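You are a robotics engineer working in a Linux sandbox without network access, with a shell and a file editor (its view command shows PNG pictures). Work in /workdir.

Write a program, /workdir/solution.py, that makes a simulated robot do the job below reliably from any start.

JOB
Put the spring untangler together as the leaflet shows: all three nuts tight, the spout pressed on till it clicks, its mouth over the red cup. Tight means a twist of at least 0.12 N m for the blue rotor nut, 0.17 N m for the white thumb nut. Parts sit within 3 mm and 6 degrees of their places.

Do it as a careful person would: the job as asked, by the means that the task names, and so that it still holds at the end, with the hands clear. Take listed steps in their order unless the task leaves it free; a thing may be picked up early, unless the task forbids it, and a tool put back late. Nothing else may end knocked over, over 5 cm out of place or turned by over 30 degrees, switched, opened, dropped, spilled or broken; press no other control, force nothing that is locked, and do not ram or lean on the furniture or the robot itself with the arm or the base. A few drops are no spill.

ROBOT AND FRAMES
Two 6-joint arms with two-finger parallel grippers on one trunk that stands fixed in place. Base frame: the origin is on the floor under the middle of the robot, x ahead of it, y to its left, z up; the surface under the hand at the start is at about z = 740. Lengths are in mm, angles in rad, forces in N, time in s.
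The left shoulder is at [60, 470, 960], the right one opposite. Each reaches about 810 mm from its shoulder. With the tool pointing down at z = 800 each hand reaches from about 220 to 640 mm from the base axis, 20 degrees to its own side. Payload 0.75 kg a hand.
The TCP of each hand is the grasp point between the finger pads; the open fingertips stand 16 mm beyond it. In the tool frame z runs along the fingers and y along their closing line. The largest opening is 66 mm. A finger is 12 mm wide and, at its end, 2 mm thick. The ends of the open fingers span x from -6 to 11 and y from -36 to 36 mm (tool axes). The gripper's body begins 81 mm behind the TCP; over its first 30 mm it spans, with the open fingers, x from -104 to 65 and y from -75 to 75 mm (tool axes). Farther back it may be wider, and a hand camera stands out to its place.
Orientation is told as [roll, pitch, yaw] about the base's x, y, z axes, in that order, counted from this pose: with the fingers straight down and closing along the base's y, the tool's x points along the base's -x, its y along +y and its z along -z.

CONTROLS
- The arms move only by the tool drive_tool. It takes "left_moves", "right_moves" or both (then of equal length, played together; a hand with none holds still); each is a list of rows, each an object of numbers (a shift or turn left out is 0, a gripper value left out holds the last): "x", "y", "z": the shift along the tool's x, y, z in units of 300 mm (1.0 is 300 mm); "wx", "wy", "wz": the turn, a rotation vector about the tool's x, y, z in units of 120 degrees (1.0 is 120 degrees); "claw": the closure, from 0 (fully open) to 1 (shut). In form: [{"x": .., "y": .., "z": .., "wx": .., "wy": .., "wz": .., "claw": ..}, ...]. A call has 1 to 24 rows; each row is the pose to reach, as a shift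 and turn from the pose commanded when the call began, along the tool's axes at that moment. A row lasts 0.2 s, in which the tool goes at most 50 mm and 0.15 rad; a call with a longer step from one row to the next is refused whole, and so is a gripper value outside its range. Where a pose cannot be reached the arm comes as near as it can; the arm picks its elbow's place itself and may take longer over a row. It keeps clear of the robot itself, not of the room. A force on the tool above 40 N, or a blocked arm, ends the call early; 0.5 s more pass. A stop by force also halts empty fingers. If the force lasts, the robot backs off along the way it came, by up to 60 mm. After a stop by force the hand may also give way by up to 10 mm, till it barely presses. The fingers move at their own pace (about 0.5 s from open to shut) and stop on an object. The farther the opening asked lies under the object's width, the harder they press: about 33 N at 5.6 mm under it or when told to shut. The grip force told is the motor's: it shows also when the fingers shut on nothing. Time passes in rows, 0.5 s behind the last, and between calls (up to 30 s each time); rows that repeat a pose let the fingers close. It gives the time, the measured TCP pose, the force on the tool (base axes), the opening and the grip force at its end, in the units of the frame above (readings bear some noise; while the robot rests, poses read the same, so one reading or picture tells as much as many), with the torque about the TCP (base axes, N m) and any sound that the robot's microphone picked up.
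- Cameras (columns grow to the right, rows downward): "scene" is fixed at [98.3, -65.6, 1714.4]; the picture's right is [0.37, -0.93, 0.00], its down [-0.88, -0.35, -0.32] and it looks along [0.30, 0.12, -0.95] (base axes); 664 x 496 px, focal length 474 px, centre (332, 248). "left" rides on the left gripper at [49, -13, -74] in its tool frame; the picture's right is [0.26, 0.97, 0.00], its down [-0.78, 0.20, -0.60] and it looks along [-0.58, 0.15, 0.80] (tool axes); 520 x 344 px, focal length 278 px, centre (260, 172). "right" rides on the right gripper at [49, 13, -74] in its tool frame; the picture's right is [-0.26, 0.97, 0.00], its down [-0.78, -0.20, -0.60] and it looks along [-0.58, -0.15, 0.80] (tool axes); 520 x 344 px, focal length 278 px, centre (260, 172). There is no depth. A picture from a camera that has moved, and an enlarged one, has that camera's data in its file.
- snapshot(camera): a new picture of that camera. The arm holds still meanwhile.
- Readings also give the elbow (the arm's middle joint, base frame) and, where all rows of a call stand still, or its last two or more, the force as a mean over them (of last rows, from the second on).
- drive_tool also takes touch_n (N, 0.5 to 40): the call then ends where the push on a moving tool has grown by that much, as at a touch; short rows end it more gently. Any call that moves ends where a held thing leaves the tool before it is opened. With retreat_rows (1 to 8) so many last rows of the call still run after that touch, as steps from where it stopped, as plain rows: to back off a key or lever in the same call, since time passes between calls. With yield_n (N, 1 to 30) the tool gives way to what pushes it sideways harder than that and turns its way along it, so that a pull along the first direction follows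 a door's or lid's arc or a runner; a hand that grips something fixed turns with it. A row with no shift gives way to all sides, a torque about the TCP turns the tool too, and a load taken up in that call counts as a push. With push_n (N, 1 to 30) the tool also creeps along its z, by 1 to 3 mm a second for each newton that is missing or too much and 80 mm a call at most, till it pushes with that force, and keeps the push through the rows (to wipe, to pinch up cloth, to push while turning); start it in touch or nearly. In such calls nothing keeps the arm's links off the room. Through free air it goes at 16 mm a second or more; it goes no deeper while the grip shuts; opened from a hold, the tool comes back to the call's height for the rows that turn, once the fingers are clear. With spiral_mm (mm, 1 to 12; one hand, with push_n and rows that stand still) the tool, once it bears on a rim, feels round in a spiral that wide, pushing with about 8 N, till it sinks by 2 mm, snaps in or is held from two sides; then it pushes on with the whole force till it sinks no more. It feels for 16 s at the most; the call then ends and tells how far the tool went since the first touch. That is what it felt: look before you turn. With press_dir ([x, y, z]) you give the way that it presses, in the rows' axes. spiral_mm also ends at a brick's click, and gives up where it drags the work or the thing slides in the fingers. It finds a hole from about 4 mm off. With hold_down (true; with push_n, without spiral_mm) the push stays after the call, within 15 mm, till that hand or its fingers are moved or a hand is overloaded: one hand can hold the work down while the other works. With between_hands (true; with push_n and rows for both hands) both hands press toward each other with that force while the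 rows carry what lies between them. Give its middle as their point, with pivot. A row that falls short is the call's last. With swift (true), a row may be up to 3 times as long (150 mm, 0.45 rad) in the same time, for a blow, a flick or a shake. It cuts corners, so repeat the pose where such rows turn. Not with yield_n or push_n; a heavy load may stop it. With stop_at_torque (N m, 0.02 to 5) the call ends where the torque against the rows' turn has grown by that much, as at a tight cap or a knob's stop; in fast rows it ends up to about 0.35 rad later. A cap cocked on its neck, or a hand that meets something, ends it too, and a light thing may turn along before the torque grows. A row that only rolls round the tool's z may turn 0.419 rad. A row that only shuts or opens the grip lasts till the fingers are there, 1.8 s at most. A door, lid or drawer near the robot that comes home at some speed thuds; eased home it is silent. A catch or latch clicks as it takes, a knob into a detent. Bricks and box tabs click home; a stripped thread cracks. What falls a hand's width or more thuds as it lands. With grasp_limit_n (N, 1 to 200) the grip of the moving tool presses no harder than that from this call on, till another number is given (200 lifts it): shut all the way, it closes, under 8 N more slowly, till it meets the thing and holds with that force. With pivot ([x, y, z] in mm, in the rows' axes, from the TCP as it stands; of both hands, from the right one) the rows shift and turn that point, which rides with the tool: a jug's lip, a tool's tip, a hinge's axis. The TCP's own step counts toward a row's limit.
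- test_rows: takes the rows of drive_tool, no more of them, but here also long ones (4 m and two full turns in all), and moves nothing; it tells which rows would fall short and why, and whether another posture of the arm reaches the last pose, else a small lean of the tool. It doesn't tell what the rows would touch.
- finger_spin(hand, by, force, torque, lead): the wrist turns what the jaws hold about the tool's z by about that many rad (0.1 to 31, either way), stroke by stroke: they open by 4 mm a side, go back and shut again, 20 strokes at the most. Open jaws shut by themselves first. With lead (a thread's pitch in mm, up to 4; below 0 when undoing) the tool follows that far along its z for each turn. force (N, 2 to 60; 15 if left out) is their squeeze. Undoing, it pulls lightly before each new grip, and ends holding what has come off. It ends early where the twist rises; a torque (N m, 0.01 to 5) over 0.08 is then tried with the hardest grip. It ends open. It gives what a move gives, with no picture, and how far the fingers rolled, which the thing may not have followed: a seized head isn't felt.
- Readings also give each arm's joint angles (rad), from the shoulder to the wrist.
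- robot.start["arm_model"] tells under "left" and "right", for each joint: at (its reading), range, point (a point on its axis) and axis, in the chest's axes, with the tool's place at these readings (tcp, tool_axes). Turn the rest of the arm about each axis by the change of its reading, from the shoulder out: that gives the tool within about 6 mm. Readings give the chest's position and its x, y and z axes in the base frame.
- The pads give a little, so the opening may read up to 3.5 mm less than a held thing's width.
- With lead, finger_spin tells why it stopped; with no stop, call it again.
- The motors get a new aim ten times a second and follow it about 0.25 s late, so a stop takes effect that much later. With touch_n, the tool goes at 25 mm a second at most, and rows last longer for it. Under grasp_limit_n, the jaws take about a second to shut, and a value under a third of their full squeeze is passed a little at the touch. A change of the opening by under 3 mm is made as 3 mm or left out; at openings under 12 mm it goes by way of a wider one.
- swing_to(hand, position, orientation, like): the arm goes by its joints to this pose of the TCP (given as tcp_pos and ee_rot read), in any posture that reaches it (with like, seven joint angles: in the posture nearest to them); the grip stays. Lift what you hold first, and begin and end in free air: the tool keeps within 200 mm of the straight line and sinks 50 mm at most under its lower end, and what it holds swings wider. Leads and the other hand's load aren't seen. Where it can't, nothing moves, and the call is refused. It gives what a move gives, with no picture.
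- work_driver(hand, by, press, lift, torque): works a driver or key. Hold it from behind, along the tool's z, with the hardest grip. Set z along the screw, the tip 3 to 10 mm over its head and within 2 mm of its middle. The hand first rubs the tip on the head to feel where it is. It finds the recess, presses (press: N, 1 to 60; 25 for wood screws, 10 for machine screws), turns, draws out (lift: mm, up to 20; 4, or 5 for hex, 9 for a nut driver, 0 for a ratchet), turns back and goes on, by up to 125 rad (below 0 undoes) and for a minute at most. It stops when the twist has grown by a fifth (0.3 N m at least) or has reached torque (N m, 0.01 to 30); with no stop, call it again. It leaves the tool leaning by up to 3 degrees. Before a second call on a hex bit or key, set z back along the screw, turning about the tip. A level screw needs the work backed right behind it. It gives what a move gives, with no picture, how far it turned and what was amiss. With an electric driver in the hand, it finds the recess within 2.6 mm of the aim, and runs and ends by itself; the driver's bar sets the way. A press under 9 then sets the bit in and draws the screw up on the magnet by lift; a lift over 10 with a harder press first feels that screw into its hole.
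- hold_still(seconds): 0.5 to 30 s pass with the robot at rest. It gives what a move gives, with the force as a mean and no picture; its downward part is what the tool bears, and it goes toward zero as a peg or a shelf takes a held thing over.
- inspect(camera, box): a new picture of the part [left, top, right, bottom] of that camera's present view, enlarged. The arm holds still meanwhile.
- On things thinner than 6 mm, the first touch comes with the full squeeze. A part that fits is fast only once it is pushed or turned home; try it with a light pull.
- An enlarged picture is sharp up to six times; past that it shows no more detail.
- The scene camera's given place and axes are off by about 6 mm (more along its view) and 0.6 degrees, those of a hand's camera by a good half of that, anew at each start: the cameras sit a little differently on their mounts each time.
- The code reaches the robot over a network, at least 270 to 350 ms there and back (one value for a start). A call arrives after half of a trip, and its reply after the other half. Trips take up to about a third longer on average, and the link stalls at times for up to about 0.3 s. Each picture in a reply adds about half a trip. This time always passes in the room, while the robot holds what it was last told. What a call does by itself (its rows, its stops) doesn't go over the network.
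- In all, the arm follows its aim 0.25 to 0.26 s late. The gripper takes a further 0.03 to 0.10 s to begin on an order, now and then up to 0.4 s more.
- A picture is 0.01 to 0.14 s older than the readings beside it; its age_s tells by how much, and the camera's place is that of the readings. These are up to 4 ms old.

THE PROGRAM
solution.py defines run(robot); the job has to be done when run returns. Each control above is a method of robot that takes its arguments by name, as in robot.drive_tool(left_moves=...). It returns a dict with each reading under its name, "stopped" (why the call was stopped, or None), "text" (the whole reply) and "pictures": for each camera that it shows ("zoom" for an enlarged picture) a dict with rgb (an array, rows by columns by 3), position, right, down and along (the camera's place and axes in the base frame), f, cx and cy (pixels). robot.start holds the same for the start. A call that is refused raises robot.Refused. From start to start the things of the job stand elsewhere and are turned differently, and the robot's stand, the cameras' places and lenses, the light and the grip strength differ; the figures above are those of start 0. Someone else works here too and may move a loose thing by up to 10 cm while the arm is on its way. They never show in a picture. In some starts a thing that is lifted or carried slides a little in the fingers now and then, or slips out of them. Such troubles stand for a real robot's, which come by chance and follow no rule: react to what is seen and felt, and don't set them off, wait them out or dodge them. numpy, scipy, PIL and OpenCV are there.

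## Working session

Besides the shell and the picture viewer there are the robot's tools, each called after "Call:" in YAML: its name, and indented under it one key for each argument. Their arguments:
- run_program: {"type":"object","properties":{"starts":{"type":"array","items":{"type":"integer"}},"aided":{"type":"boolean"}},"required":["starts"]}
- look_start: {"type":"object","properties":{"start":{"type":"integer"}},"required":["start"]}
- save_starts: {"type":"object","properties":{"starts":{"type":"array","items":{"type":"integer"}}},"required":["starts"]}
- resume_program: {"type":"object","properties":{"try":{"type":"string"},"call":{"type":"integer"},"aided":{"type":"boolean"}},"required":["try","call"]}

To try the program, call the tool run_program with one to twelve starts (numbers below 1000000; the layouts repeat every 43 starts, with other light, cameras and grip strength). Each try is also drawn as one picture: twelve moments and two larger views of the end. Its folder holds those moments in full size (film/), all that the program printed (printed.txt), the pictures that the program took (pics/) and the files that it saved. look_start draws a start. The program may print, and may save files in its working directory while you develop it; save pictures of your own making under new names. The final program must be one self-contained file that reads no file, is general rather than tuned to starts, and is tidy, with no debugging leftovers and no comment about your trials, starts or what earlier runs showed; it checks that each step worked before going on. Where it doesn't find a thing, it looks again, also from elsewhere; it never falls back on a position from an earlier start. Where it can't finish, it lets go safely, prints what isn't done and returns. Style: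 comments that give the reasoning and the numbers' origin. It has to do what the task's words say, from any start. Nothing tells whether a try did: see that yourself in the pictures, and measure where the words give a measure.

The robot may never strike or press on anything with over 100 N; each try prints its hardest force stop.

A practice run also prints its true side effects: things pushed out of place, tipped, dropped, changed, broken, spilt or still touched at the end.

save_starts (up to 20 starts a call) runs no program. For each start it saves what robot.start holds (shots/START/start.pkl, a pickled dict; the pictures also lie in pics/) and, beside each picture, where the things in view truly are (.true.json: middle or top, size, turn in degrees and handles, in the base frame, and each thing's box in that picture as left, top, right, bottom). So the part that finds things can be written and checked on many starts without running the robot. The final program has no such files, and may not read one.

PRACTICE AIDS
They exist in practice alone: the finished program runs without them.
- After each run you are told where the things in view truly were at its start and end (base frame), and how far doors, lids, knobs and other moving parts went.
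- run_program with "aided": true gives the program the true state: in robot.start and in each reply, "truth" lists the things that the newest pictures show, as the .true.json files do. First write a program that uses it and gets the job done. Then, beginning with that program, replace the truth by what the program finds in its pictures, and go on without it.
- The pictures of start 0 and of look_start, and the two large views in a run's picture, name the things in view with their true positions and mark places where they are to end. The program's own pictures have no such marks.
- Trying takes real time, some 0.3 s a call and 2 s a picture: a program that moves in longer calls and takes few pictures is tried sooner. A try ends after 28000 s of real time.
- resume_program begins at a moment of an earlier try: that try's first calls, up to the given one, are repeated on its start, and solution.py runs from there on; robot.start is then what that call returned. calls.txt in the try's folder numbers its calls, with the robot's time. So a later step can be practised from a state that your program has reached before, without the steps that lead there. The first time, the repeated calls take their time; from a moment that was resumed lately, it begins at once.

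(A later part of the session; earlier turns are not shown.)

```bash
cd /workdir && ls && wc -l src/*.py && cat dev/cfg.py && cat build.sh
```

```text
__pycache__
build.sh
dev
pics
runs
shots
solution.py
src
start0
trace.txt
   176 src/10_geom.py
   378 src/20_shapes.py
   173 src/25_parts.py
   346 src/30_vision.py
   310 src/40_arm.py
   183 src/50_room.py
   408 src/60_bench.py
   372 src/65_hands.py
   401 src/70_fitting.py
   150 src/80_job.py
  2897 total
dict(last=2)
#!/bin/bash
# build.sh [exp file]  -> solution.py (with debug hooks when an experiment is given)
cd /workdir
if [ -n "$1" ]; then cat src/*.py dev/debug.py "$@" > solution.py; else cat src/*.py | grep -v '#DEV$' > solution.py; fi
python3 -m py_compile solution.py && wc -l solution.py
```

```bash
cd /workdir && cat src/50_room.py src/65_hands.py
```

```text
# ------------------------------------------------------------------------------- keeping clear

@lru_cache(maxsize=None)
def gripper(opening):
    """Points on the gripper in the tool frame, each with the radius that it stands for."""
    fingers, hand = fingers_shape(opening), hand_shape().skin(13)
    near, far = fingers.skin(3), fingers.skin(7)
    fingers = np.vstack([near[near[:, 2] > -6], far[far[:, 2] <= -6]])
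    return np.vstack([np.c_[fingers, np.where(fingers[:, 2] > -6, 0, 1.5)],
                      np.c_[hand, np.full(len(hand), 6.0)]])


class Room:
    """Obstacles as a cloud of points."""

    def __init__(self, *clouds):
        self.points = np.vstack([np.empty((0, 3)), *clouds])
        self.tree = cKDTree(np.vstack([(0, 0, -1000), self.points]), balanced_tree=False)

    def clearance(self, T, cloud, most=20.0):
        d = self.tree.query(apply(T, cloud[:, :3]), distance_upper_bound=most + 6)[0]
        return min(float((d - cloud[:, 3]).min()), most)


def smeared(points, mm):
    """Where a thing's points may come to lie if it ends up this far from where it is meant to."""
    return np.vstack([points[k % 2::2] + rz(k * PI / 3) @ (mm, 0, 0) for k in range(6)])


def above_table(T, cloud):
    return float((cloud[:, :3] @ T[2, :3] - cloud[:, 3]).min()) + T[2, 3] - TABLE


class Clutter:
    """Whatever has no model, as a height map. A spot is free once any camera has seen the green
    table through it, and a thing reaches up only as far as such free spots let it."""
    CELL, LEVELS = 5.0, np.arange(2.0, 270, 8)

    def __init__(self):
        self.xy = np.stack(np.mgrid[150:760:self.CELL, -600:520:self.CELL], -1)
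        self.levels = np.full(self.xy.shape[:2], len(self.LEVELS))
        self.paper = np.zeros(self.levels.shape, bool)
        # A rod may lie just clear of the table, so two low heights have to be seen free as well.
        self.rods = {z: np.ones(self.levels.shape, bool) for z in (7, 12)}

    def carve(self, picture):
        def shows(mask, xy, z):
            seen = apply(inv(picture.pose), np.c_[xy, np.full(len(xy), TABLE + z)])
            uv = picture.pixels(seen)
            ok = (seen[:, 2] > 20) & picture.inside(uv, 0)
            ok[ok] = mask[tuple(uv[ok].round().astype(int).T[::-1])]
            return ok
        green = ndimage.binary_erosion(picture.colour("green") > 0.6)
        for k, z in enumerate(self.LEVELS):
            cells = self.levels > k
            self.levels[cells] = np.where(shows(green, self.xy[cells], z), k, self.levels[cells])
        for z, cells in self.rods.items():
            cells[cells] = ~shows(green, self.xy[cells], z)
        pale = shows(picture.colour("white") > 0.5, self.xy.reshape(-1, 2), 0)
        self.paper |= pale.reshape(self.paper.shape)

    def explain(self, points, margin=9.0):
        """Takes out the cells under a thing that has a model."""
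        hull = ConvexHull(points[:, :2]).equations
        for cells in (self.levels, *self.rods.values()):
            cells[(self.xy @ hull[:, :2].T + hull[:, 2] < margin).all(-1)] = 0

    def depth(self, free):
        return ndimage.distance_transform_edt(~free) * self.CELL

    def inland(self):
        """How far each spot lies within the table's edge. The table's side is green too, which
        puts the edge up to 10 mm too far out."""
        top = ndimage.binary_opening(self.levels == 0, np.ones((5, 5)))
        hull = ConvexHull(self.xy[top]).equations
        return -(self.xy @ hull[:, :2].T + hull[:, 2]).max(-1) - 7

    def cells(self, points):
        """Indices into the map."""
        ij = ((points[..., :2] - self.xy[0, 0]) / self.CELL).round().astype(int)
        return tuple(np.moveaxis(ij.clip(0, np.array(self.levels.shape) - 1), -1, 0))

    def space(self, points):
        """A map of how far each spot is from these points and from the table's edge."""
        taken = np.zeros((2, *self.levels.shape), bool)
        taken[0][self.cells(points)] = True
        taken[1][self.cells(points[points[:, 2] > TABLE + 60])] = True
        # The gripper needs more room beside tall things. Cells that were never seen to be free
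        # are mostly shadows of things that have a model, so those count for less.
        return np.min([self.depth(taken[0]), self.depth(taken[1]) - 12,
                       self.depth(self.levels > 0) + 10, self.inland()], axis=0)

    def points(self):
        free, on_table = self.levels == 0, self.inland() > 5
        # The leaflets are the wide pale things; they are tents, 265 high with sides of slope 3.
        leaflet = ndimage.binary_opening(self.paper & ~free & (free.sum(0) > 10), np.ones((22, 22)))
        leaflet = ndimage.binary_dilation(leaflet, iterations=3)
        depth = self.depth(free)
        limit = np.where(leaflet, 10 + 3 * depth, np.minimum(30 + 6 * depth, 130) * on_table)
        height = np.minimum(np.r_[0, self.LEVELS + 4][self.levels], limit)
        height *= ndimage.binary_opening(~free, np.ones((2, 2)))      # single cells are grain
        for z, cells in self.rods.items():
            height = np.maximum(height, (z + 4) * cells * on_table)
        # Thin things such as springs show smaller than they are.
        wide = ndimage.binary_opening(~free, np.ones((12, 12)))
        wide = ndimage.binary_dilation(wide, iterations=3)
        height = np.maximum(height, ndimage.maximum_filter((height + 4) * (height > 0) * ~wide, 3))
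        lowest = ndimage.minimum_filter(height, 3)
        out = [np.c_[self.xy[height > 0], TABLE + height[height > 0]]]
        for z in self.LEVELS:
            side = (lowest <= z) & (z < height)
            out.append(np.c_[self.xy[side], np.full(side.sum(), TABLE + z)])
        return np.vstack(out)


# The front edge of the robot's own platform, which stands 90 mm above the table.
PLATFORM = np.mgrid[150:196:9, -600:601:9, 790:836:9].reshape(3, -1).T.astype(float)


def strain(arm, T, like=None):
    """How awkward it is for the arm to hold the tool at T (inf if it can't), and the posture."""
    q = arm.joints(T, like)
    if q is None or q[4] < 0.25 or abs(q[3]) > 1.45 or abs(q[5]) > 2.9:
        return np.inf, None
    # Near full stretch the arm's friction is felt many times over along its reach.
    stretch = norm(T[:3, 3] - HAND * T[:3, 2] - SHOULDER[arm.hand])
    if stretch > 597:
        return np.inf, None
    lean = np.arccos(np.clip(-T[2, 2], -1, 1))
    return ((max(stretch - 500, 0) / 45) ** 2 + (lean / 0.55) ** 2 + q[3] ** 2
            + (q[5] / 3.5) ** 2), q


def backed(T, distance):
    return T @ pose((0, 0, -distance))


def raised(T, height):
    return pose((0, 0, height)) @ T


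def route(arm, goal, room, cloud):
    """Joint postures to `goal` by the lowest way that keeps 20 mm clear, or less near its ends;
    and by how much the best way falls short of that."""
    def lifted(q, height):
        T = arm.tool(q)
        if T[2, 3] >= height:
            return []
        axis, path = unit(np.cross(UP, SHOULDER[arm.hand] - T[:3, 3])), []
        for z in np.linspace(T[2, 3], height, int((height - T[2, 3]) / 50) + 2)[1:]:
            for lean in np.arange(0, 0.8, 0.04):      # high up, the wrist doesn't reach as far out
                up = pose((*T[:2, 3], z), turn(lean * axis) @ T[:3, :3])
                if norm(up[:3, 3] - HAND * up[:3, 2] - SHOULDER[arm.hand]) < 598:
                    break
            q = arm.joints(up, q)
            if q is None:
                break
            path.append(q)
        return path

    def clear(q):
        T = arm.tool(q)
        return min(room.clearance(T, cloud), above_table(T, cloud))
    ends = [(arm.tool(q), clear(q) - 2) for q in (arm.q, goal)]
    best = -np.inf, None
    for height in (0, 840, 890, 940, 990, 1040, 1100, 1160):
        corners = [arm.q, *lifted(arm.q, height), *lifted(goal, height)[::-1], goal]
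        path, spare = [], 0.0
        for a, b in zip(corners, corners[1:]):
            count = int(abs((b - a) * (3, 3, 2, 1, 1, 0.6)).max() / 0.1) + 2   # by each one's lever
            path += list(np.linspace(a, b, count)[1:])
        for q in path:
            wanted = min([19] + [c + 0.2 * norm(arm.tool(q)[:3, 3] - T[:3, 3]) for T, c in ends])
            spare = min(spare, clear(q) - wanted)
            if spare < best[0]:
                break
        if spare > best[0]:
            best = spare, path
        if spare >= 0:
            break
    return best[1], -best[0]


# -------------------------------------------------------------------------- handling the parts

HOVER = 55.0                                          # how far before a grip the hand looks
ASIDE = 45.0                                          # from there to a second viewpoint


class Grip:
    """A hold, turned about the part's axis, for one arm: G is the tool in the part's frame."""

    def __init__(self, cost, arm, hold, G):
        self.cost, self.arm, self.hold, self.G = cost, arm, hold, G


@lru_cache(maxsize=None)
def usable_holds(name, snug=False):
    """The holds at which the open gripper clears the part itself, also on the way in."""
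    room = Room(skin(name))
    return [hold for hold in (map(Hold.snug, HOLDS[name]) if snug else HOLDS[name])
            if all(room.clearance(backed(hold.G, d), gripper(hold.opening)) > 1.5
                   for d in (0, 12, 30))]


def onward_holds(name, T, was_over):
    """The holds that get a part that lies at T nearer to upright. The tool leans by 52 degrees at
    most, so a part that was upside down is first laid on its side, then turned round from above."""
    holds = usable_holds(name)
    if name == "spout":
        return [hold for hold in holds if not hold.fits]
    if was_over and T[2, 2] > -0.5:
        return [hold for hold in holds if hold.G[2, 2] < 0.1]
    rest = flat(0, 0) @ RESTS[name][int(T[2, 2] < -0.5)]
    return [hold for hold in holds
            if any(tool[2, 2] < -0.6 and above_table(tool, gripper(hold.opening)) > 1.2
                   for tool in (rest @ S @ hold.G for S in ROUND[::12]))]


def attitudes(part, takers):
    """In which a part may be set down, the best first: none more fallen over than it is now.
    Failing all else, and with no taker in mind, it is let go just as it hangs in the hand."""
    rests = [rest for rest in RESTS[part.name]
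             if part.name == "spout" or rest[2, 2] > part.T[2, 2] - 0.5]
    return rests + [laid(part.name, part.T)] * (not takers)


def lies_on(upper, lower):
    """Whether one loose part reaches over another."""
    above, below = (apply(part.T, skin(part.name)) for part in (upper, lower))
    over = cKDTree(below[:, :2]).query(above[:, :2])[0] < 1.5
    under = cKDTree(above[:, :2]).query(below[:, :2])[0] < 1.5
    return over.sum() > 40 and above[over, 2].mean() > below[under, 2].mean() + 3


class Hands(Bench):
    """Picking things up, setting them down and passing them from hand to hand."""

    def each_grip(self, part, T, room, holds=None, turns=None, lift=45.0, arms=None):
        """The best way for each arm and hold to have the part at T."""
        holds = usable_holds(part.name) if holds is None else holds
        for arm, hold in product(arms or self.arms.values(), holds):
            tools = [(strain(arm, T @ S @ hold.G)[0], T @ S @ hold.G) for S in turns or part.same
                     if (T @ S @ hold.G)[2, 2] < -0.5]
            best, cloud = (np.inf, None), gripper(hold.opening)
            for cost, tool in sorted(tools, key=lambda t: t[0]):
                if cost >= best[0]:
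                    break
                ways = [backed(tool, HOVER), raised(tool, lift)]
                cost = max(cost, *(strain(arm, way)[0] for way in ways))
                if cost >= best[0] or above_table(tool, cloud) < 1.2:
                    continue
                clear = room.clearance(tool, cloud)
                for way in [backed(tool, 20), raised(tool, 20), *ways]:
                    clear = min(clear, room.clearance(way, cloud)) if clear > hold.margin else clear
                if clear > hold.margin:
                    best = min(best, (cost + (7 / clear) ** 2, tool), key=lambda t: t[0])
            if best[1] is not None:
                yield Grip(best[0] + hold.cost, arm, hold, inv(T) @ best[1])

    def grips(self, *what, **how):
        return sorted(self.each_grip(*what, **how), key=lambda grip: grip.cost)

    def graspable(self, part, room):
        return any(self.each_grip(part, part.T, room))

    def carried(self, part, grip, T, room, turns, lift):
        """The best of T's turns for a part that is held with this grip; None if none will do."""
        grips = self.grips(part, T, room, [grip.hold.slid(grip.G)], turns, lift, [grip.arm])
        return T @ grips[0].G @ inv(grip.G) if grips else None

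    def grip_of(self, arm):
        part, H = arm.holding
        return Grip(0.0, arm, part.hold, inv(H))

    # Picking up and setting down.

    def reach_for(self, part, grip):
        """Puts the open fingers round a thing, looking at it twice on the way."""
        arm, hold = grip.arm, grip.hold
        wide = self.room().clearance(backed(part.T @ grip.G, HOVER), gripper(WIDEST)) > 6
        opening = WIDEST if wide else hold.opening
        arm.open_to(min(opening, max(arm.opening, hold.opening)), grasp_limit_n=200)
        self.travel(arm, backed(part.T @ grip.G, HOVER))
        if abs(arm.opening - opening) > 2:
            arm.open_to(opening)
        if self.holder(part):
            self.size_up(arm, part)
        else:
            self.clutter.carve(self.rig.snapshot(arm.hand))
            self.look_at(arm, part, 4.0)
        if min(self.room([part]).clearance(part.T @ grip.G, gripper(hold.opening)) - 1.0,
               above_table(part.T @ grip.G, gripper(hold.opening))) < 0:
            raise Trouble(f"there is no room for the fingers at the {part.name}")
        arm.open_to(hold.opening)
        if norm(gap(arm.tool(), backed(part.T @ grip.G, HOVER))[:3]) > 25:
            self.travel(arm, backed(part.T @ grip.G, HOVER))
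        self.slide(arm, backed(part.T @ grip.G, 22))
        arm.home_in(backed(part.T @ grip.G, 22), across=1.5, height=4, degrees=1.5)
        self.look_at(arm, part, 1.0)
        if norm(gap(arm.tool(), backed(part.T @ grip.G, 22))[:3]) > 20:
            raise Trouble(f"the hand has lost its way to the {part.name}")
        self.slide(arm, backed(part.T @ grip.G, 2), speed=5.0)
        arm.home_in(part.T @ grip.G, (0, 0, 10), across=0.9 if "nut" in part.name else 1.2,
                    height=1.2, degrees=1.2)

    def close(self, arm, part, hold):
        arm.open_to(0, grasp_limit_n=GRIP_LIMIT.get(part.name, 200))
        # The pads give, so the opening reads up to 3.5 mm less than the width.
        if not max(0.3, hold.width - 5) < arm.opening < hold.width + 3:
            arm.open_to(hold.opening, grasp_limit_n=200)
            self.back_off(arm)
            raise Trouble(f"the fingers didn't close on the {part.name} as they should")

    def pick_up(self, part, grip):
        """From the table or out of the other hand."""
        arm, giver = grip.arm, self.holder(part)
        self.reach_for(part, grip)
        self.close(arm, part, grip.hold)
        H = inv(arm.tool()) @ part.T
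        H[1, 3] -= apply(H @ grip.G, (0, 0, 10))[1]                    # closing has centred it
        if giver:
            self.let_go(giver)
        arm.holding, part.hold, part.astray = (part, H), grip.hold, False
        part.came_from = None if giver else part.T
        if giver:
            self.back_off(giver)
            self.measure_held(arm, giver.hand)        # its own camera sees it from one end only
        else:
            self.lift(arm, 40)
        self.measure_held(arm)

    def is_fast(self, arm):
        """Pulls straight up, a little harder each time. A loose part weighs next to nothing, so it
        follows while only the joints' friction of about 5 N shows; 20 N would lift the base."""
        start = arm.tool()
        for aim in [arm.pushing(force * UP) for force in np.arange(2, 20, 2.5)]:
            self.checked(arm, arm.ease_to(aim))
            log("  pull", arm.force, (arm.tool() - start)[:3, 3])  #DEV
            if arm.force[2] < -11:
                break
            if (arm.tool() - start)[2, 3] > 6:
                return False
        arm.relax()
        return True

    def lift(self, arm, height):
        """Lifts what is held, or lets go of it if it is fast on the untangler."""
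        (part, H), start = arm.holding, arm.tool()
        if perched(part.name, start @ H) and self.is_fast(arm):
            self.let_go(arm)
            part.fitted = norm((part.T - self.base.T @ part.place)[:2, 3]) < 20
            part.tight = part.fitted and part.name == "spout"
            self.back_off(arm)
            raise Trouble(f"the {part.name} is fast where it is")
        self.slide(arm, raised(start, 14), speed=5.0)
        self.slide(arm, raised(start, height), speed=8.0)

    def let_go(self, arm):
        part, H = arm.holding
        part.T, arm.holding = arm.tool() @ H, None
        arm.relax()                                   # else the hand would drop as it opens
        arm.open_to(part.hold.opening, grasp_limit_n=200)

    def back_off(self, arm):
        self.slide(arm, backed(arm.tool(), 20), speed=5.0)
        if arm.joints(backed(arm.tool(), HOVER - 20)) is not None:
            self.slide(arm, backed(arm.tool(), HOVER - 20))

    def set_down(self, arm, T):
        part = arm.holding[0]
        self.travel(arm, raised(T, 30) @ inv(arm.holding[1]))
        self.measure_held(arm)
        self.slide(arm, raised(T, 5) @ inv(arm.holding[1]), speed=6.0)
        arm.home_in(raised(T, 4) @ inv(arm.holding[1]), across=3, height=3, degrees=1.5, tries=8)
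        self.lower(arm, T @ inv(arm.holding[1]))
        self.let_go(arm)
        part.T = levelled(part.name, part.T)
        self.back_off(arm)
        self.look_at(arm, part, 3.0)

    # Moving parts about on the table.

    def spots(self, part, arm, takers, rest):
        """Free places for a part in this attitude, the best first: its pose there, and the turns
        that fit in."""
        space = self.clutter.space(np.vstack([
            self.room([part]).points, self.later_room(part).points,
            *(apply(B, skin("base")) for B in self.course)]))
        xy = self.clutter.xy[::2, ::2].reshape(-1, 2)
        far, stretch = (np.min([np.linalg.norm(xy - SHOULDER[a.hand][:2], axis=1) for a in arms], 0)
                        for arms in (takers or [arm], [arm]))
        remote = (((far - 520).clip(0) / 35) ** 2 + ((stretch - 520).clip(0) / 70) ** 2
                  + ((260 - xy[:, 0]).clip(0) / 20) ** 2
                  + np.linalg.norm(xy - part.T[:2, 3], axis=1) / 500)
        spins = part.same[::2] if abs(rest[2, 2]) < 0.99 else ROUND[:1]
        foot = np.unique((apply(rest, skin(part.name)) / 9).round() * (9, 9, 0), axis=0)
        spare = np.array([space[self.clutter.cells(xy[:, None] + apply(S, foot)[:, :2])].min(1)
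                          for S in ROUND]).T
        most, chosen, spots = spare.max(1), [], []
        for k in np.argsort(np.where(most < 7, np.inf, remote + (24 / most.clip(1)) ** 2)):
            if most[k] < 7 or len(chosen) == 16:
                break
            if all(norm(xy[k] - at) >= 25 for at in chosen):
                chosen.append(xy[k])
                turns = [[inv(rest) @ S @ rest @ spin for spin in spins]
                         for S, mm in zip(ROUND, spare[k]) if mm >= max(min(most[k] - 6, 16), 7)]
                # A fallen part can be righted from one end only, so each turn counts as a place.
                spots += [(flat(*xy[k]) @ rest, some)
                          for some in (turns[::2] if len(spins) > 1 else [sum(turns, [])])]
        return spots

    def spot(self, part, grip, takers, spots):
        """The first of these places to which this grip can take a part, and where one of the
        takers (if any are named) can go on with it."""
        room, later = self.room([part]), self.later_room(part)
        # Not every hold that can pick a part up can also put it in its place.
        fitting = [hold for hold in usable_holds(part.name) if hold.fits]
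        fitting = [g.hold for g in self.each_grip(part, self.site() @ part.place, later, fitting,
                                                  part.turns, part.hover, takers)] or fitting
        for T, turns in spots:
            T = self.carried(part, grip, T, room, turns, 30)
            if T is None:
                continue
            # Either hand may right a fallen part.
            arms = takers if T[2, 2] > 0.9 or part.name == "spout" else None
            holds = fitting if T[2, 2] > 0.99 else onward_holds(part.name, T, part.T[2, 2] < -0.9)
            if ((not takers or any(self.each_grip(part, T, later, holds, arms=arms)))
                    and not self.hems_in(part, T)):
                return T
        return None

    def hems_in(self, part, T):
        """Whether a part set down at T would keep the hands from a neighbour."""
        there = [smeared(apply(T, skin(part.name)), 6)]
        return any(not self.graspable(p, self.later_room(p, [part], there))
                   and self.graspable(p, self.later_room(p, [part]))
                   for p in self.loose() if p is not part and norm((p.T - T)[:2, 3]) < 150)

    def shift(self, part, takers):
        """Moves a loose part to a free spot, if possible one where a taker can get at it.
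        Tells whether there was a way."""
        self.uncover(part)
        room, snug = self.room([part]), usable_holds(part.name, snug=True)
        grips = self.grips(part, part.T, room) or self.grips(part, part.T, room, snug)
        for rest in attitudes(part, takers):
            spots, tried = {}, []
            for grip in grips:
                # The lean decides how far out the part can be set down, so each lean gets its turn.
                tried.append((grip.arm, round(grip.G[2, 2], 1)))
                if tried.count(tried[-1]) > 3:
                    continue
                if grip.arm not in spots:
                    spots[grip.arm] = self.spots(part, grip.arm, takers, rest)
                if self.spot(part, grip, takers, spots[grip.arm]) is not None:
                    log(f"  moving the {part.name} with the {grip.arm.hand} hand")
                    self.pick_up(part, grip)
                    self.put_away(grip.arm, takers)
                    return True
        return False

    def put_away(self, arm, takers):
        part, H = arm.holding
        part.T = arm.tool() @ H
        for wanted in (takers, []):
            for rest in attitudes(part, wanted):
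                T = self.spot(part, self.grip_of(arm), wanted, self.spots(part, arm, wanted, rest))
                if T is not None:
                    return self.set_down(arm, T)
        if part.came_from is None:
            raise Trouble(f"there is nowhere to set the {part.name} down")
        self.set_down(arm, part.came_from)

    def free_hands(self, but=None):
        for arm in self.arms.values():
            if arm.holding and arm.holding[0] is not but:
                self.put_away(arm, self.takers(arm.holding[0]))

    def takers(self, part):
        """The arm that is to take a part from the table."""
        at = apply(self.site(), part.place[:3, 3])
        arm = min(self.arms.values(), key=lambda arm: norm((at - SHOULDER[arm.hand])[:2]))
        return [self.other(arm) if part.name == "spout" else arm]

    def clear_away(self, part):
        return self.shift(part, self.takers(part)) or self.shift(part, [])

    def uncover(self, part):
        for other in self.loose():
            if other is not part and lies_on(other, part) and not self.clear_away(other):
                raise Trouble(f"the {other.name} can't be taken off the {part.name}")

    def make_room(self, part):
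        """Moves the neighbours that keep the hands from a part; tells whether there were any."""
        if self.graspable(part, self.room([part])):
            return False
        near = sorted(self.loose(), key=lambda p: norm((p.T - part.T)[:3, 3]))[1:4]
        return any(self.graspable(part, self.room([part, *group]))
                   and all(map(self.clear_away, group))
                   for count in (1, 2) for group in combinations(near, count))

    def free_and_move(self, part):
        return self.clear_away(part) or self.make_room(part) and self.clear_away(part)

    # From hand to hand.

    def meeting(self, given, placings):
        """The other hand's best grip on a part that is held with `given`, and the part's pose in
        the air for that; None if the two hands would be in each other's way."""
        giver, best = given.arm, (np.inf, None, None)
        points = gripper(given.hold.opening)[:, :3]
        there = Room(*(apply(backed(given.G, d), points) for d in (0, 25)))
        for grip in placings:
            clear = min(there.clearance(backed(grip.G, d), gripper(grip.hold.opening))
                        for d in (0, 25, HOVER))
            if grip.arm is giver or clear < 4:
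                continue
            # The hands lean toward each other alike, each from its own side.
            down = unit(given.G[:3, 2] + grip.G[:3, 2])
            across = unit(given.G[:3, 2] - grip.G[:3, 2]) * MIRROR[giver.hand]
            R = np.array([np.cross(down, across), across, -down])
            stations = [(g.arm, backed(g.G, d)) for g in (given, grip) for d in (0, HOVER)]
            stations.append((grip.arm, pose(ASIDE * given.G[:3, 2]) @ backed(grip.G, HOVER)))
            for _ in range(60):
                T = pose(self.rng.uniform((280, -70, 1000), (420, 70, 1070)),
                         turn(self.rng.normal(size=3) * (0.15, 0.3, 0.5)) @ R)
                cost = (grip.cost + (10 / clear) ** 2
                        + np.mean([strain(arm, T @ G)[0] for arm, G in stations]))
                if cost < best[0]:
                    best = cost, grip, T
        return best

    def size_up(self, arm, part):
        """Finds a part that the other hand holds out. With both hands leaning, the arms disagree
        by up to 15 mm, and one view tells little of distance; so a second is taken from aside."""
        cov = spinless(part, seen_from(pose(middle_of(part.name, part.T)), part.T, 7, 2.5))
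        picture, found = self.close_view(arm.hand, part, part.T, cov, 25)
        if picture is not None:
            self.slide(arm, pose(ASIDE * self.other(arm).tool()[:3, 2]) @ arm.tool())
            found = self.close_view(arm.hand, part, found.T, cov, 25, [picture])[1]
        if not convincing(part.name, found):
            raise Trouble(f"the {part.name} doesn't show in the other hand")
        part.T = found.T

    def hand_over(self, part, giver, placings):
        _, grip, T = self.meeting(self.grip_of(giver), placings)
        if grip is None:
            return self.put_away(giver, self.takers(part))
        log(f"  passing the {part.name} to the {grip.arm.hand} hand")
        self.travel(giver, T @ inv(giver.holding[1]))
        self.measure_held(giver)
        part.T = giver.tool() @ giver.holding[1]
        self.pick_up(part, grip)
```

```bash
cd /workdir && cat src/70_fitting.py
```

```text
# ----------------------------------------------------------------------------- fitting the parts

# Farthest from a shoulder, along the table, that the upright tool works over the rods' tips.
UPRIGHT_REACH = 552.0
# The task asks for 0.12 and 0.17 N m; the rest is margin for what the wrist's reading is off.
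TWIST = {"blue nut": 0.22, "white nut": 0.27}
# A nut slides down its rod to this height over its seat; there the thread, of 1 mm pitch, takes it.
THREAD, PITCH = 5.8, 1.0
# A nut is spun by its upper half, since the hand sinks a little with the strokes.
SPIN_HEIGHT = 2.5
# How far over its seat a part is brought before it is turned or pressed home.
STAND_OFF = {"blue nut": THREAD, "white nut": THREAD, "spout": 4.0}
# Where a part is tried, round the place that the pictures give for it.
PECKS = [np.zeros(3)] * 4 + [rz(2.4 * k) @ (0.7 + 0.1 * k, 0, 0) for k in range(8)]
RIM = np.vstack([np.linspace((*a, 0), (*b, 0), 20) for a, b in zip(PLATE, np.roll(PLATE, 1, 0))])


def overreach(B):
    """How far the places that need an upright tool lie beyond the nearer arm's reach."""
    places = apply(B, [(0, ROD_Y, 0), (0, -ROD_Y, 0), (SPIGOT_X, 0, 0), (0, 0, 0)])[:, :2]
    far = np.min([np.linalg.norm(places - at[:2], axis=1) for at in SHOULDER.values()], axis=0)
    return far.max() - UPRIGHT_REACH


def drawn(B, x, shift, swerve=0.0):
    """The base after its point (x, 0) has been drawn by a short shift. It swivels like a trailer:
    its friction centres on the plate's middle and resists turning as if it acted 100 mm from
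    there, or about twice as far where the pads' friction on the wide dish adds to it."""
    lever = (x - PLATE[:, 0].mean()) * B[:3, 0]
    yaw = yaw_of(B) + swerve + np.cross(lever, shift)[2] / (lever @ lever + (100 + x) ** 2)
    return flat(*(apply(B, (x, 0, 0)) + shift)[:2], yaw, B[2, 3]) @ pose((-x, 0, 0))


def too_near(distances, passing, final):
    """Whether the plate's rim (a row for each pose) comes nearer than this, and than it is now."""
    now, *later = distances.min(1)
    return min(later) < min(passing, now - 1) or later[-1] < min(final, now - 1)


class Fitter(Hands):
    """The things that are done to the base."""

    # Drawing the base into reach.

    def plan_drag(self, stuck):
        """The grip and the course that disturb the fewest parts, and none that is `stuck`.

        The arms are ten times softer across their reach than along it, so the base is drawn
        roughly toward the shoulder.
        """
        B, loose = self.base.T, [p for p in self.loose() if p not in stuck]
        fixed = self.clutter.space(self.room([self.base, *loose]).points)
        others = [(p, cKDTree(apply(p.T, skin(p.name))[:, :2])) for p in loose]
        fitted = [apply(B @ A, shape.skin()) for shape, A in self.body(self.base)[1:]]
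        grips, plans = self.grips(self.base, B, self.room([self.base], fitted), lift=0), []
        for arm, x in {(grip.arm, grip.hold.contact[0]): 0 for grip in grips}:
            inward = unit((SHOULDER[arm.hand] - apply(B, (x, 0, 0))) * (1, 1, 0))
            for aside, length in product(range(-45, 46, 5), range(20, 300, 10)):
                course, count = [B], length // 35 + 1
                for _ in range(count):
                    course.append(drawn(course[-1], x, rz(aside * DEG) @ inward * length / count))
                rims, over = np.array([apply(A, RIM) for A in course]), overreach(course[-1])
                if (not -50 < over < max(-10, overreach(B) - 30)
                        or too_near(fixed[self.clutter.cells(rims)], 14, 14)):
                    continue
                blockers = [p for p, tree in others
                            if too_near(tree.query(rims[..., :2])[0], 10, 18)]
                # A course that gets it only part of the way is a last resort.
                cost = (len(blockers) + length / 120 + over / 50 + (aside / 35) ** 2
                        + (aside / 32) ** 6 + abs(yaw_of(inv(B) @ course[-1]))
                        + (over >= -10) * (8 + over / 10))
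                plans.append((cost, arm, x, course, blockers))
        itself, best = Room(apply(B, skin("base")), *fitted), (np.inf, None, [], [])
        for cost, arm, x, course, blockers in sorted(plans, key=lambda plan: plan[0]):
            room = self.room([self.base, *blockers]) if cost < best[0] else None
            way = unit(apply(course[-1] - B, (x, 0, 0)))
            for grip in [g for g in grips if g.arm is arm and g.hold.contact[0] == x]:
                # A pull across the pads is held by their shape, one along them by friction only.
                total = cost + 1.2 * (1 - (way @ (B @ grip.G)[:3, 1]) ** 2)
                if total + 0.3 * grip.cost >= best[0]:
                    continue
                tools = [(pose(apply(A - B, (x, 0, 0))) @ B @ grip.G, A) for A in course[1:]]
                tools.append((backed(tools[-1][0], HOVER), course[-1]))
                worst, cloud = max(strain(arm, T)[0] for T, _ in tools), gripper(grip.hold.opening)
                total += 0.3 * max(worst, grip.cost)
                if total < best[0] and all(
                        room.clearance(T, cloud) > 6 and itself.clearance(B @ inv(A) @ T, cloud) > 3
                        for T, A in tools):
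                    best = total, grip, course, blockers
        if best[1] is None:
            raise Trouble("there is no way to draw the base into reach")
        return best[1:]

    def drag(self, grip):
        """The base weighs more than a hand may lift, but it slides with about 12 N. It is drawn
        along its course a little at a time, for as long as it follows and its way is clear."""
        arm, x, course = grip.arm, grip.hold.contact[0], self.course
        self.reach_for(self.base, grip)
        self.close(arm, self.base, grip.hold)
        space = self.clutter.space(self.room([self.base]).points)
        start, pin, trim = arm.tool(), apply(self.base.T, (x, 0, 0)), np.zeros(3)
        pull = 11 * unit(apply(course[-1] - course[0], (x, 0, 0))) + 3 * UP
        for goal in course[1:]:
            B, target = self.base.T, apply(goal, (x, 0, 0))
            # With each step it swivels by up to 5 degrees more or less than foreseen.
            ahead = [drawn(B, x, t * (target - apply(B, (x, 0, 0))), t * swerve * DEG)
                     for swerve, t in product((-5, 5), (0.5, 1))]
            rims = np.array([apply(A, RIM) for A in (B, *ahead)])
            q = arm.joints(pose((target - pin + trim) * (1, 1, 0)) @ start, arm.q)
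            blocked = goal is not course[1] and too_near(space[self.clutter.cells(rims)], 3, 3)
            if q is None or blocked:
                break
            lead = arm.pushing(pull, q - arm.q) - arm.q + sag(arm.q)
            stopped = arm.ease_to(q - sag(q) + lead)["stopped"]
            held = pin + (arm.tool() - start)[:3, 3]
            trim = np.clip(trim + 0.7 * (target - held), -12, 12)      # the soft arm gives way
            self.base.T = drawn(B, x, held - apply(B, (x, 0, 0)))
            seen = not stopped and self.look_at_base(arm, 4.0)
            log("  drawn", (inv(goal) @ self.base.T)[:2, 3], yaw_of(inv(goal) @ self.base.T) / DEG, held - apply(self.base.T, (x, 0, 0)), arm.force, seen)  #DEV
            if not seen or norm((held - apply(self.base.T, (x, 0, 0)))[:2]) > 6:
                break
        arm.relax()
        arm.open_to(grip.hold.opening)
        self.back_off(arm)
        self.find_base(arm)

    def hemmed_in(self):
        """The loose parts that no hand could get at once the untangler stands beside them."""
        return [p for p in self.loose() if norm((p.T - self.site())[:2, 3]) < 230
                and not self.graspable(p, self.later_room(p, self.parts))]

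    def draw_base_near(self):
        self.free_hands()
        stuck = []
        for _ in range(14):
            self.course = []
            if overreach(self.base.T) < 0:
                for part in self.hemmed_in():
                    self.free_and_move(part)
                return
            grip, self.course, blockers = self.plan_drag(stuck)
            for part in blockers:
                if not self.free_and_move(part):
                    stuck.append(part)
                    break
            else:
                for part in self.hemmed_in():
                    self.free_and_move(part)
                log(f"  drawing the base by {(self.site() - self.base.T)[:2, 3].round()} mm with "
                    f"the {grip.arm.hand} hand")
                self.drag(grip)
                stuck = []
        raise Trouble("the base doesn't come into reach")

    # Putting a part on.

    def placings(self, part):
        """The grips with which a part can be put in its place."""
        holds = [hold for hold in usable_holds(part.name) if hold.fits]
        grips = self.grips(part, self.base.T @ part.place, self.room([part]), holds, part.turns,
                           part.hover)
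        # The camera looks to one side of its fingers. It should see the part, and the base past it.
        T = raised(self.base.T @ part.place, part.hover)
        for grip in grips:
            lens = copy(self.rig.lenses[grip.arm.hand])
            lens.pose = T @ grip.G @ grip.arm.mount()
            grip.cost += 2 * (middle_of(part.name, inv(grip.G))[1] * MIRROR[grip.arm.hand] > 10)
            grip.cost += 2 * (len(Sight(lens, self.body(self.base), self.base.T,
                                        [(part.shape, T)]).points) < 110)
        return grips

    def fetch(self, part):
        """Gets the part into a hand that can fit it; returns that arm."""
        for _ in range(7):
            placings, arm = self.placings(part), self.holder(part)
            costs = {(grip.arm, grip.hold): grip.cost for grip in placings}
            if not placings:
                raise Trouble(f"no hand can get to the place of the {part.name}")
            if arm and (arm, part.hold) in costs:
                return arm
            if arm:
                self.hand_over(part, arm, placings)
                continue
            self.uncover(part)
            grips = self.grips(part, part.T, self.room([part]))
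            ways = [(grip.cost + costs.get((grip.arm, grip.hold), np.inf), grip) for grip in grips]
            # The spout lies on its side, so it has to change hands to be held from above.
            if part.name == "spout":
                ways += [(grip.cost + self.meeting(grip, placings)[0], grip) for grip in grips[:30]]
            cost, grip = min(ways, key=lambda way: way[0], default=(np.inf, None))
            if cost < np.inf:
                self.pick_up(part, grip)
            elif not (self.shift(part, self.takers(part)) or self.make_room(part)
                      or self.shift(part, [])):
                self.doubt_place(part)
                raise Trouble(f"no hand can get at the {part.name}")
        if not self.holder(part):
            self.doubt_place(part)
        raise Trouble(f"the {part.name} doesn't get to a hand that can fit it")

    def put_on(self, part, arm):
        """Brings the held part over its place and lowers it there.

        The hand strays by up to 1.5 mm on its way down, more than the holes allow. So where the
        part comes to rest too high, it is lifted a little and tried again, later also round about.
        """
        T = self.carried(part, self.grip_of(arm), self.base.T @ part.place, self.room(), part.turns,
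                         part.hover)
        if T is None:
            self.put_away(arm, self.takers(part))
            raise Trouble(f"the {part.name} lay badly in the fingers")
        part.place, depth = inv(self.base.T) @ T, STAND_OFF.get(part.name, 0.0)

        def tool(height, aside=np.zeros(3)):
            return pose(aside + height * UP) @ self.base.T @ part.place @ inv(arm.holding[1])

        def off():
            return gap(self.base.T @ part.place, arm.tool() @ arm.holding[1])
        self.travel(arm, tool(part.hover))
        if not self.look_at_base(arm, 1.0):
            self.find_base(arm)
            self.travel(arm, tool(part.hover))
        self.measure_held(arm)
        rest, inside, self.rig.clicked = part.entry, 0, False
        # Low over the base, the edges that show through the drum would be taken for its own.
        opaque = part.name != "drum"
        for k, aside in enumerate(PECKS):
            if k and k % 3 == 0 and not opaque:
                self.slide(arm, tool(part.hover), speed=6.0)
                self.measure_held(arm)
            self.slide(arm, tool(rest + 6), speed=6.0)
            if k % 3 == 0:
                if opaque:
                    self.measure_held(arm)
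                self.look_at_base(arm, 1.0)
            arm.home_in(tool(rest + 2.5, aside), arm.holding[1][:3, 3], across=0.5, height=1.5,
                        degrees=1.2, tries=10)
            if arm.dip(off()[2] - max(rest - 3, depth + 1)):
                self.lower(arm, tool(depth))
                if opaque:
                    self.measure_held(arm)            # it may have given way in the fingers
            straight = norm(off()[:2]) < 3.5 and norm(off()[3:5]) < 6 * DEG
            rest = min(off()[2], part.entry + 2) if straight else part.entry
            log("  peck", k, off() / ([1] * 3 + [DEG] * 3))  #DEV
            # Heights are measured to about 2 mm, so one that keeps coming up gets more leeway.
            if self.rig.clicked or straight and rest < depth + 2.2 + min(inside, 2):
                return
            inside += rest < part.entry - 4
        raise Trouble(f"the {part.name} doesn't go on")

    def press_home(self, part, arm):
        """Presses straight down, harder and harder, until it clicks. All aims are reckoned from
        the first posture, so that the wrist resists being bent aside."""
        for aim in [arm.pushing(-force * UP) for force in range(8, 54, 4)]:
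            before = arm.force[2]
            if self.rig.clicked or arm.ease_to(aim)["stopped"]:
                break
            log("  press", arm.force, gap(self.base.T @ part.place, arm.tool() @ arm.holding[1]))  #DEV
            if arm.force[2] < before - 15:            # at its limit, the robot has dropped the aim
                arm.forget_aim()
                break
        arm.relax()
        # A click may go unheard, but only a part that has clicked withstands a pull.
        if not self.rig.clicked and not self.is_fast(arm):
            raise Trouble(f"the {part.name} hasn't clicked")
        part.tight = True

    def seat(self, part, arm, shift=1.5, degrees=2.5):
        """How a fitted part sits, as a six-vector from its place; None if it doesn't show."""
        place = self.base.T @ part.place
        cov = spinless(part, spread([shift, shift, 3.0], degrees))
        found = self.close_view(arm.hand, part, raised(place, max(part.height, 0)), cov, 12)[1]
        log("  seat", part.name, found.edges, found.paint, found.count, gap(place, found.T) / ([1] * 3 + [DEG] * 3))  #DEV
        return gap(place, found.T) if found.count >= 20 and found.edges > 0.42 else None

    def confirm(self, part, arm):
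        """Sees that a part sits within the task's 3 mm and 6 degrees. One view can mislead, so
        it takes three against it before the part counts as loose again."""
        seats = []
        for k in range(3):
            if k:
                self.look_from_above(arm, apply(self.base.T, part.place[:3, 3]))
            self.check_base(arm, 1.0)
            seat = self.seat(part, arm)
            if seat is not None:
                if norm(seat[:3] - max(part.height, 0) * UP) < 2.6 and norm(seat[3:]) < 5 * DEG:
                    return
                seats.append(seat)
        if part.tight:                                # pulling at it would only lift the base
            if seats:
                self.doubts.add(f"the {part.name} is fast, but looks off its place")
            return
        part.fitted, part.astray = False, True
        part.T = self.base.T @ part.place @ nudge(np.median(seats, axis=0)) if seats else None
        if seats or not self.search([part]):
            raise Trouble(f"the {part.name} doesn't sit right")
        part.fitted = True
        self.doubts.add(f"the {part.name} was felt to go on, but doesn't show")

    # Nuts.

    def spinning(self, part):
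        """The tool's pose for turning a nut on its rod."""
        return raised(self.base.T @ part.place, max(part.height, 0) + SPIN_HEIGHT) @ part.hold.G

    def take_nut(self, part):
        """Puts the open fingers round a nut that is on its rod; returns the arm."""
        holds = [hold for hold in HOLDS[part.name] if hold.fits]
        grips = self.grips(part, self.base.T @ part.place, self.room([part]), holds)
        if not grips:
            raise Trouble(f"no hand can get to the {part.name}")
        arm, part.hold = grips[0].arm, grips[0].hold.slid(grips[0].G)
        arm.open_to(part.hold.opening, grasp_limit_n=200)
        self.travel(arm, backed(self.spinning(part), HOVER - 12))
        if not self.look_at_base(arm, 2.0):
            self.find_base(arm)
            self.travel(arm, backed(self.spinning(part), HOVER - 12))
        # Counted turns tell its height better than a picture, unless it hasn't followed them.
        seat = self.seat(part, arm, shift=0.5, degrees=0.3)
        if seat is not None and abs(seat[2] - part.height) > 3:
            part.height = float(np.clip(seat[2], 0, THREAD))
        self.slide(arm, backed(self.spinning(part), 18))
        arm.home_in(backed(self.spinning(part), 18), across=2, height=4, degrees=1.5)
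        self.slide(arm, self.spinning(part), speed=5.0)
        arm.relax()
        return arm

    def centre_on(self, part, arm):
        """Sets the wrist's axis on the rod's, as it drifts a little with every stroke."""
        R, before = arm.tool()[:3, :3], arm.aim
        lag = np.clip(arm.q - arm.aim - sag(arm.q), -STICKING, STICKING)
        arm.home_in(pose(self.spinning(part)[:3, 3], turn(np.cross(R[:, 2], -UP)) @ R), (0, 0, 10),
                    across=1.0, height=1.8, degrees=1.5, tries=8)
        if arm.aim is not before:                     # the next stroke will shake the joints loose
            arm.ease_to(arm.q - sag(arm.q) - lag)

    def stroke(self, part, arm):
        """The wrist's angles between which the fingers, opened round a nut, keep clear."""
        points = self.room([part]).points
        room = Room(points[points[:, 2] > arm.tool()[2, 3] - FINGER_TIP + 6])
        angles = np.arange(-2.8, 2.81, 0.1)
        cloud = gripper(part.hold.width + 6)
        clear = np.array([room.clearance(arm.tool(np.r_[arm.q[:5], a]), cloud) for a in angles])
        runs, _ = ndimage.label(clear > min(8.0, clear.max() - 1))
        run = runs[np.argmin(np.where(runs > 0, abs(angles - arm.q[5]), np.inf))]
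        # After three quarters of a turn each new grip centres the hand across the last one.
        return angles[runs == run][:48][[0, -1]][::MIRROR[arm.hand]]

    def tighten(self, part, arm, last):
        """Turns on slowly with the hardest grip. Tells whether the twist has stopped the wrist
        twice running before it got to `last`."""
        way, stops = MIRROR[arm.hand], 0
        arm.open_to(0, grasp_limit_n=200)
        while stops < 2 and way * (last - arm.q[5]) > 0.15:
            arm.roll_to(arm.q[5])                     # the stop counts from the twist at the start
            before = arm.q[5]
            reply = arm.roll_to(before + way * min(way * (last - before), 0.8), step=0.035,
                                stop_at_torque=TWIST[part.name])
            stops = stops + 1 if "torque" in (reply["stopped"] or "") else 0
            log("  tighten", round(abs(arm.q[5] - before), 2), stops, arm.opening)  #DEV
            if reply["stopped"] and not stops:
                raise Trouble(f"the {arm.hand} arm was stopped: {reply['stopped']}")
        return stops == 2

    def screw(self, part, stop_short=0.0):
        """Turns a nut down, stroke by stroke, until it is tight or `stop_short` over its seat."""
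        if part.tight or stop_short and part.height < stop_short + 0.1:
            return
        arm = self.take_nut(part)
        self.centre_on(part, arm)
        first, last = self.stroke(part, arm)
        way, opening, seated = MIRROR[arm.hand], part.hold.width + 6, False
        log("  stroke", arm.hand, first, last)  #DEV
        while not part.tight and (not stop_short or part.height > stop_short + 0.1):
            if part.height < -4:
                raise Trouble(f"the {part.name} turns without getting tight")
            # The closed fingers follow the nut; if they end up off its place, the base has crept.
            crept = norm((arm.tool() - self.spinning(part))[:2, 3]) > 1.2
            self.checked(arm, arm.roll_to(first, opening))
            if crept:
                self.look_at_base(arm, 1.0)
            self.centre_on(part, arm)
            if not stop_short and (seated or part.height < 0.3):
                part.tight = self.tighten(part, arm, last)
            else:
                # A light grip slips at about 0.2 N m, so a late stop does the thread no harm.
                angle = min(abs(last - first), (part.height - stop_short) * 2 * PI / PITCH)
                reply = arm.roll_to(first + way * angle, 0, 0.4 if part.height > 1.3 else 0.2,
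                                    grasp_limit_n=15, stop_at_torque=0.1)
                seated = bool(reply["stopped"]) and part.height < 2.5
            part.height -= PITCH * max(abs(arm.q[5] - first), 0.6) / (2 * PI)
            log("  turned", round(part.height, 2), seated, crept, arm.opening, (arm.tool() - self.spinning(part))[:3, 3])  #DEV
            if abs(arm.opening - part.hold.width) > 3.5:
                raise Trouble(f"the fingers have lost the {part.name}")
        arm.open_to(opening, grasp_limit_n=200)
        self.back_off(arm)
        if part.tight:
            part.height = 0.0
            self.confirm(part, arm)
```

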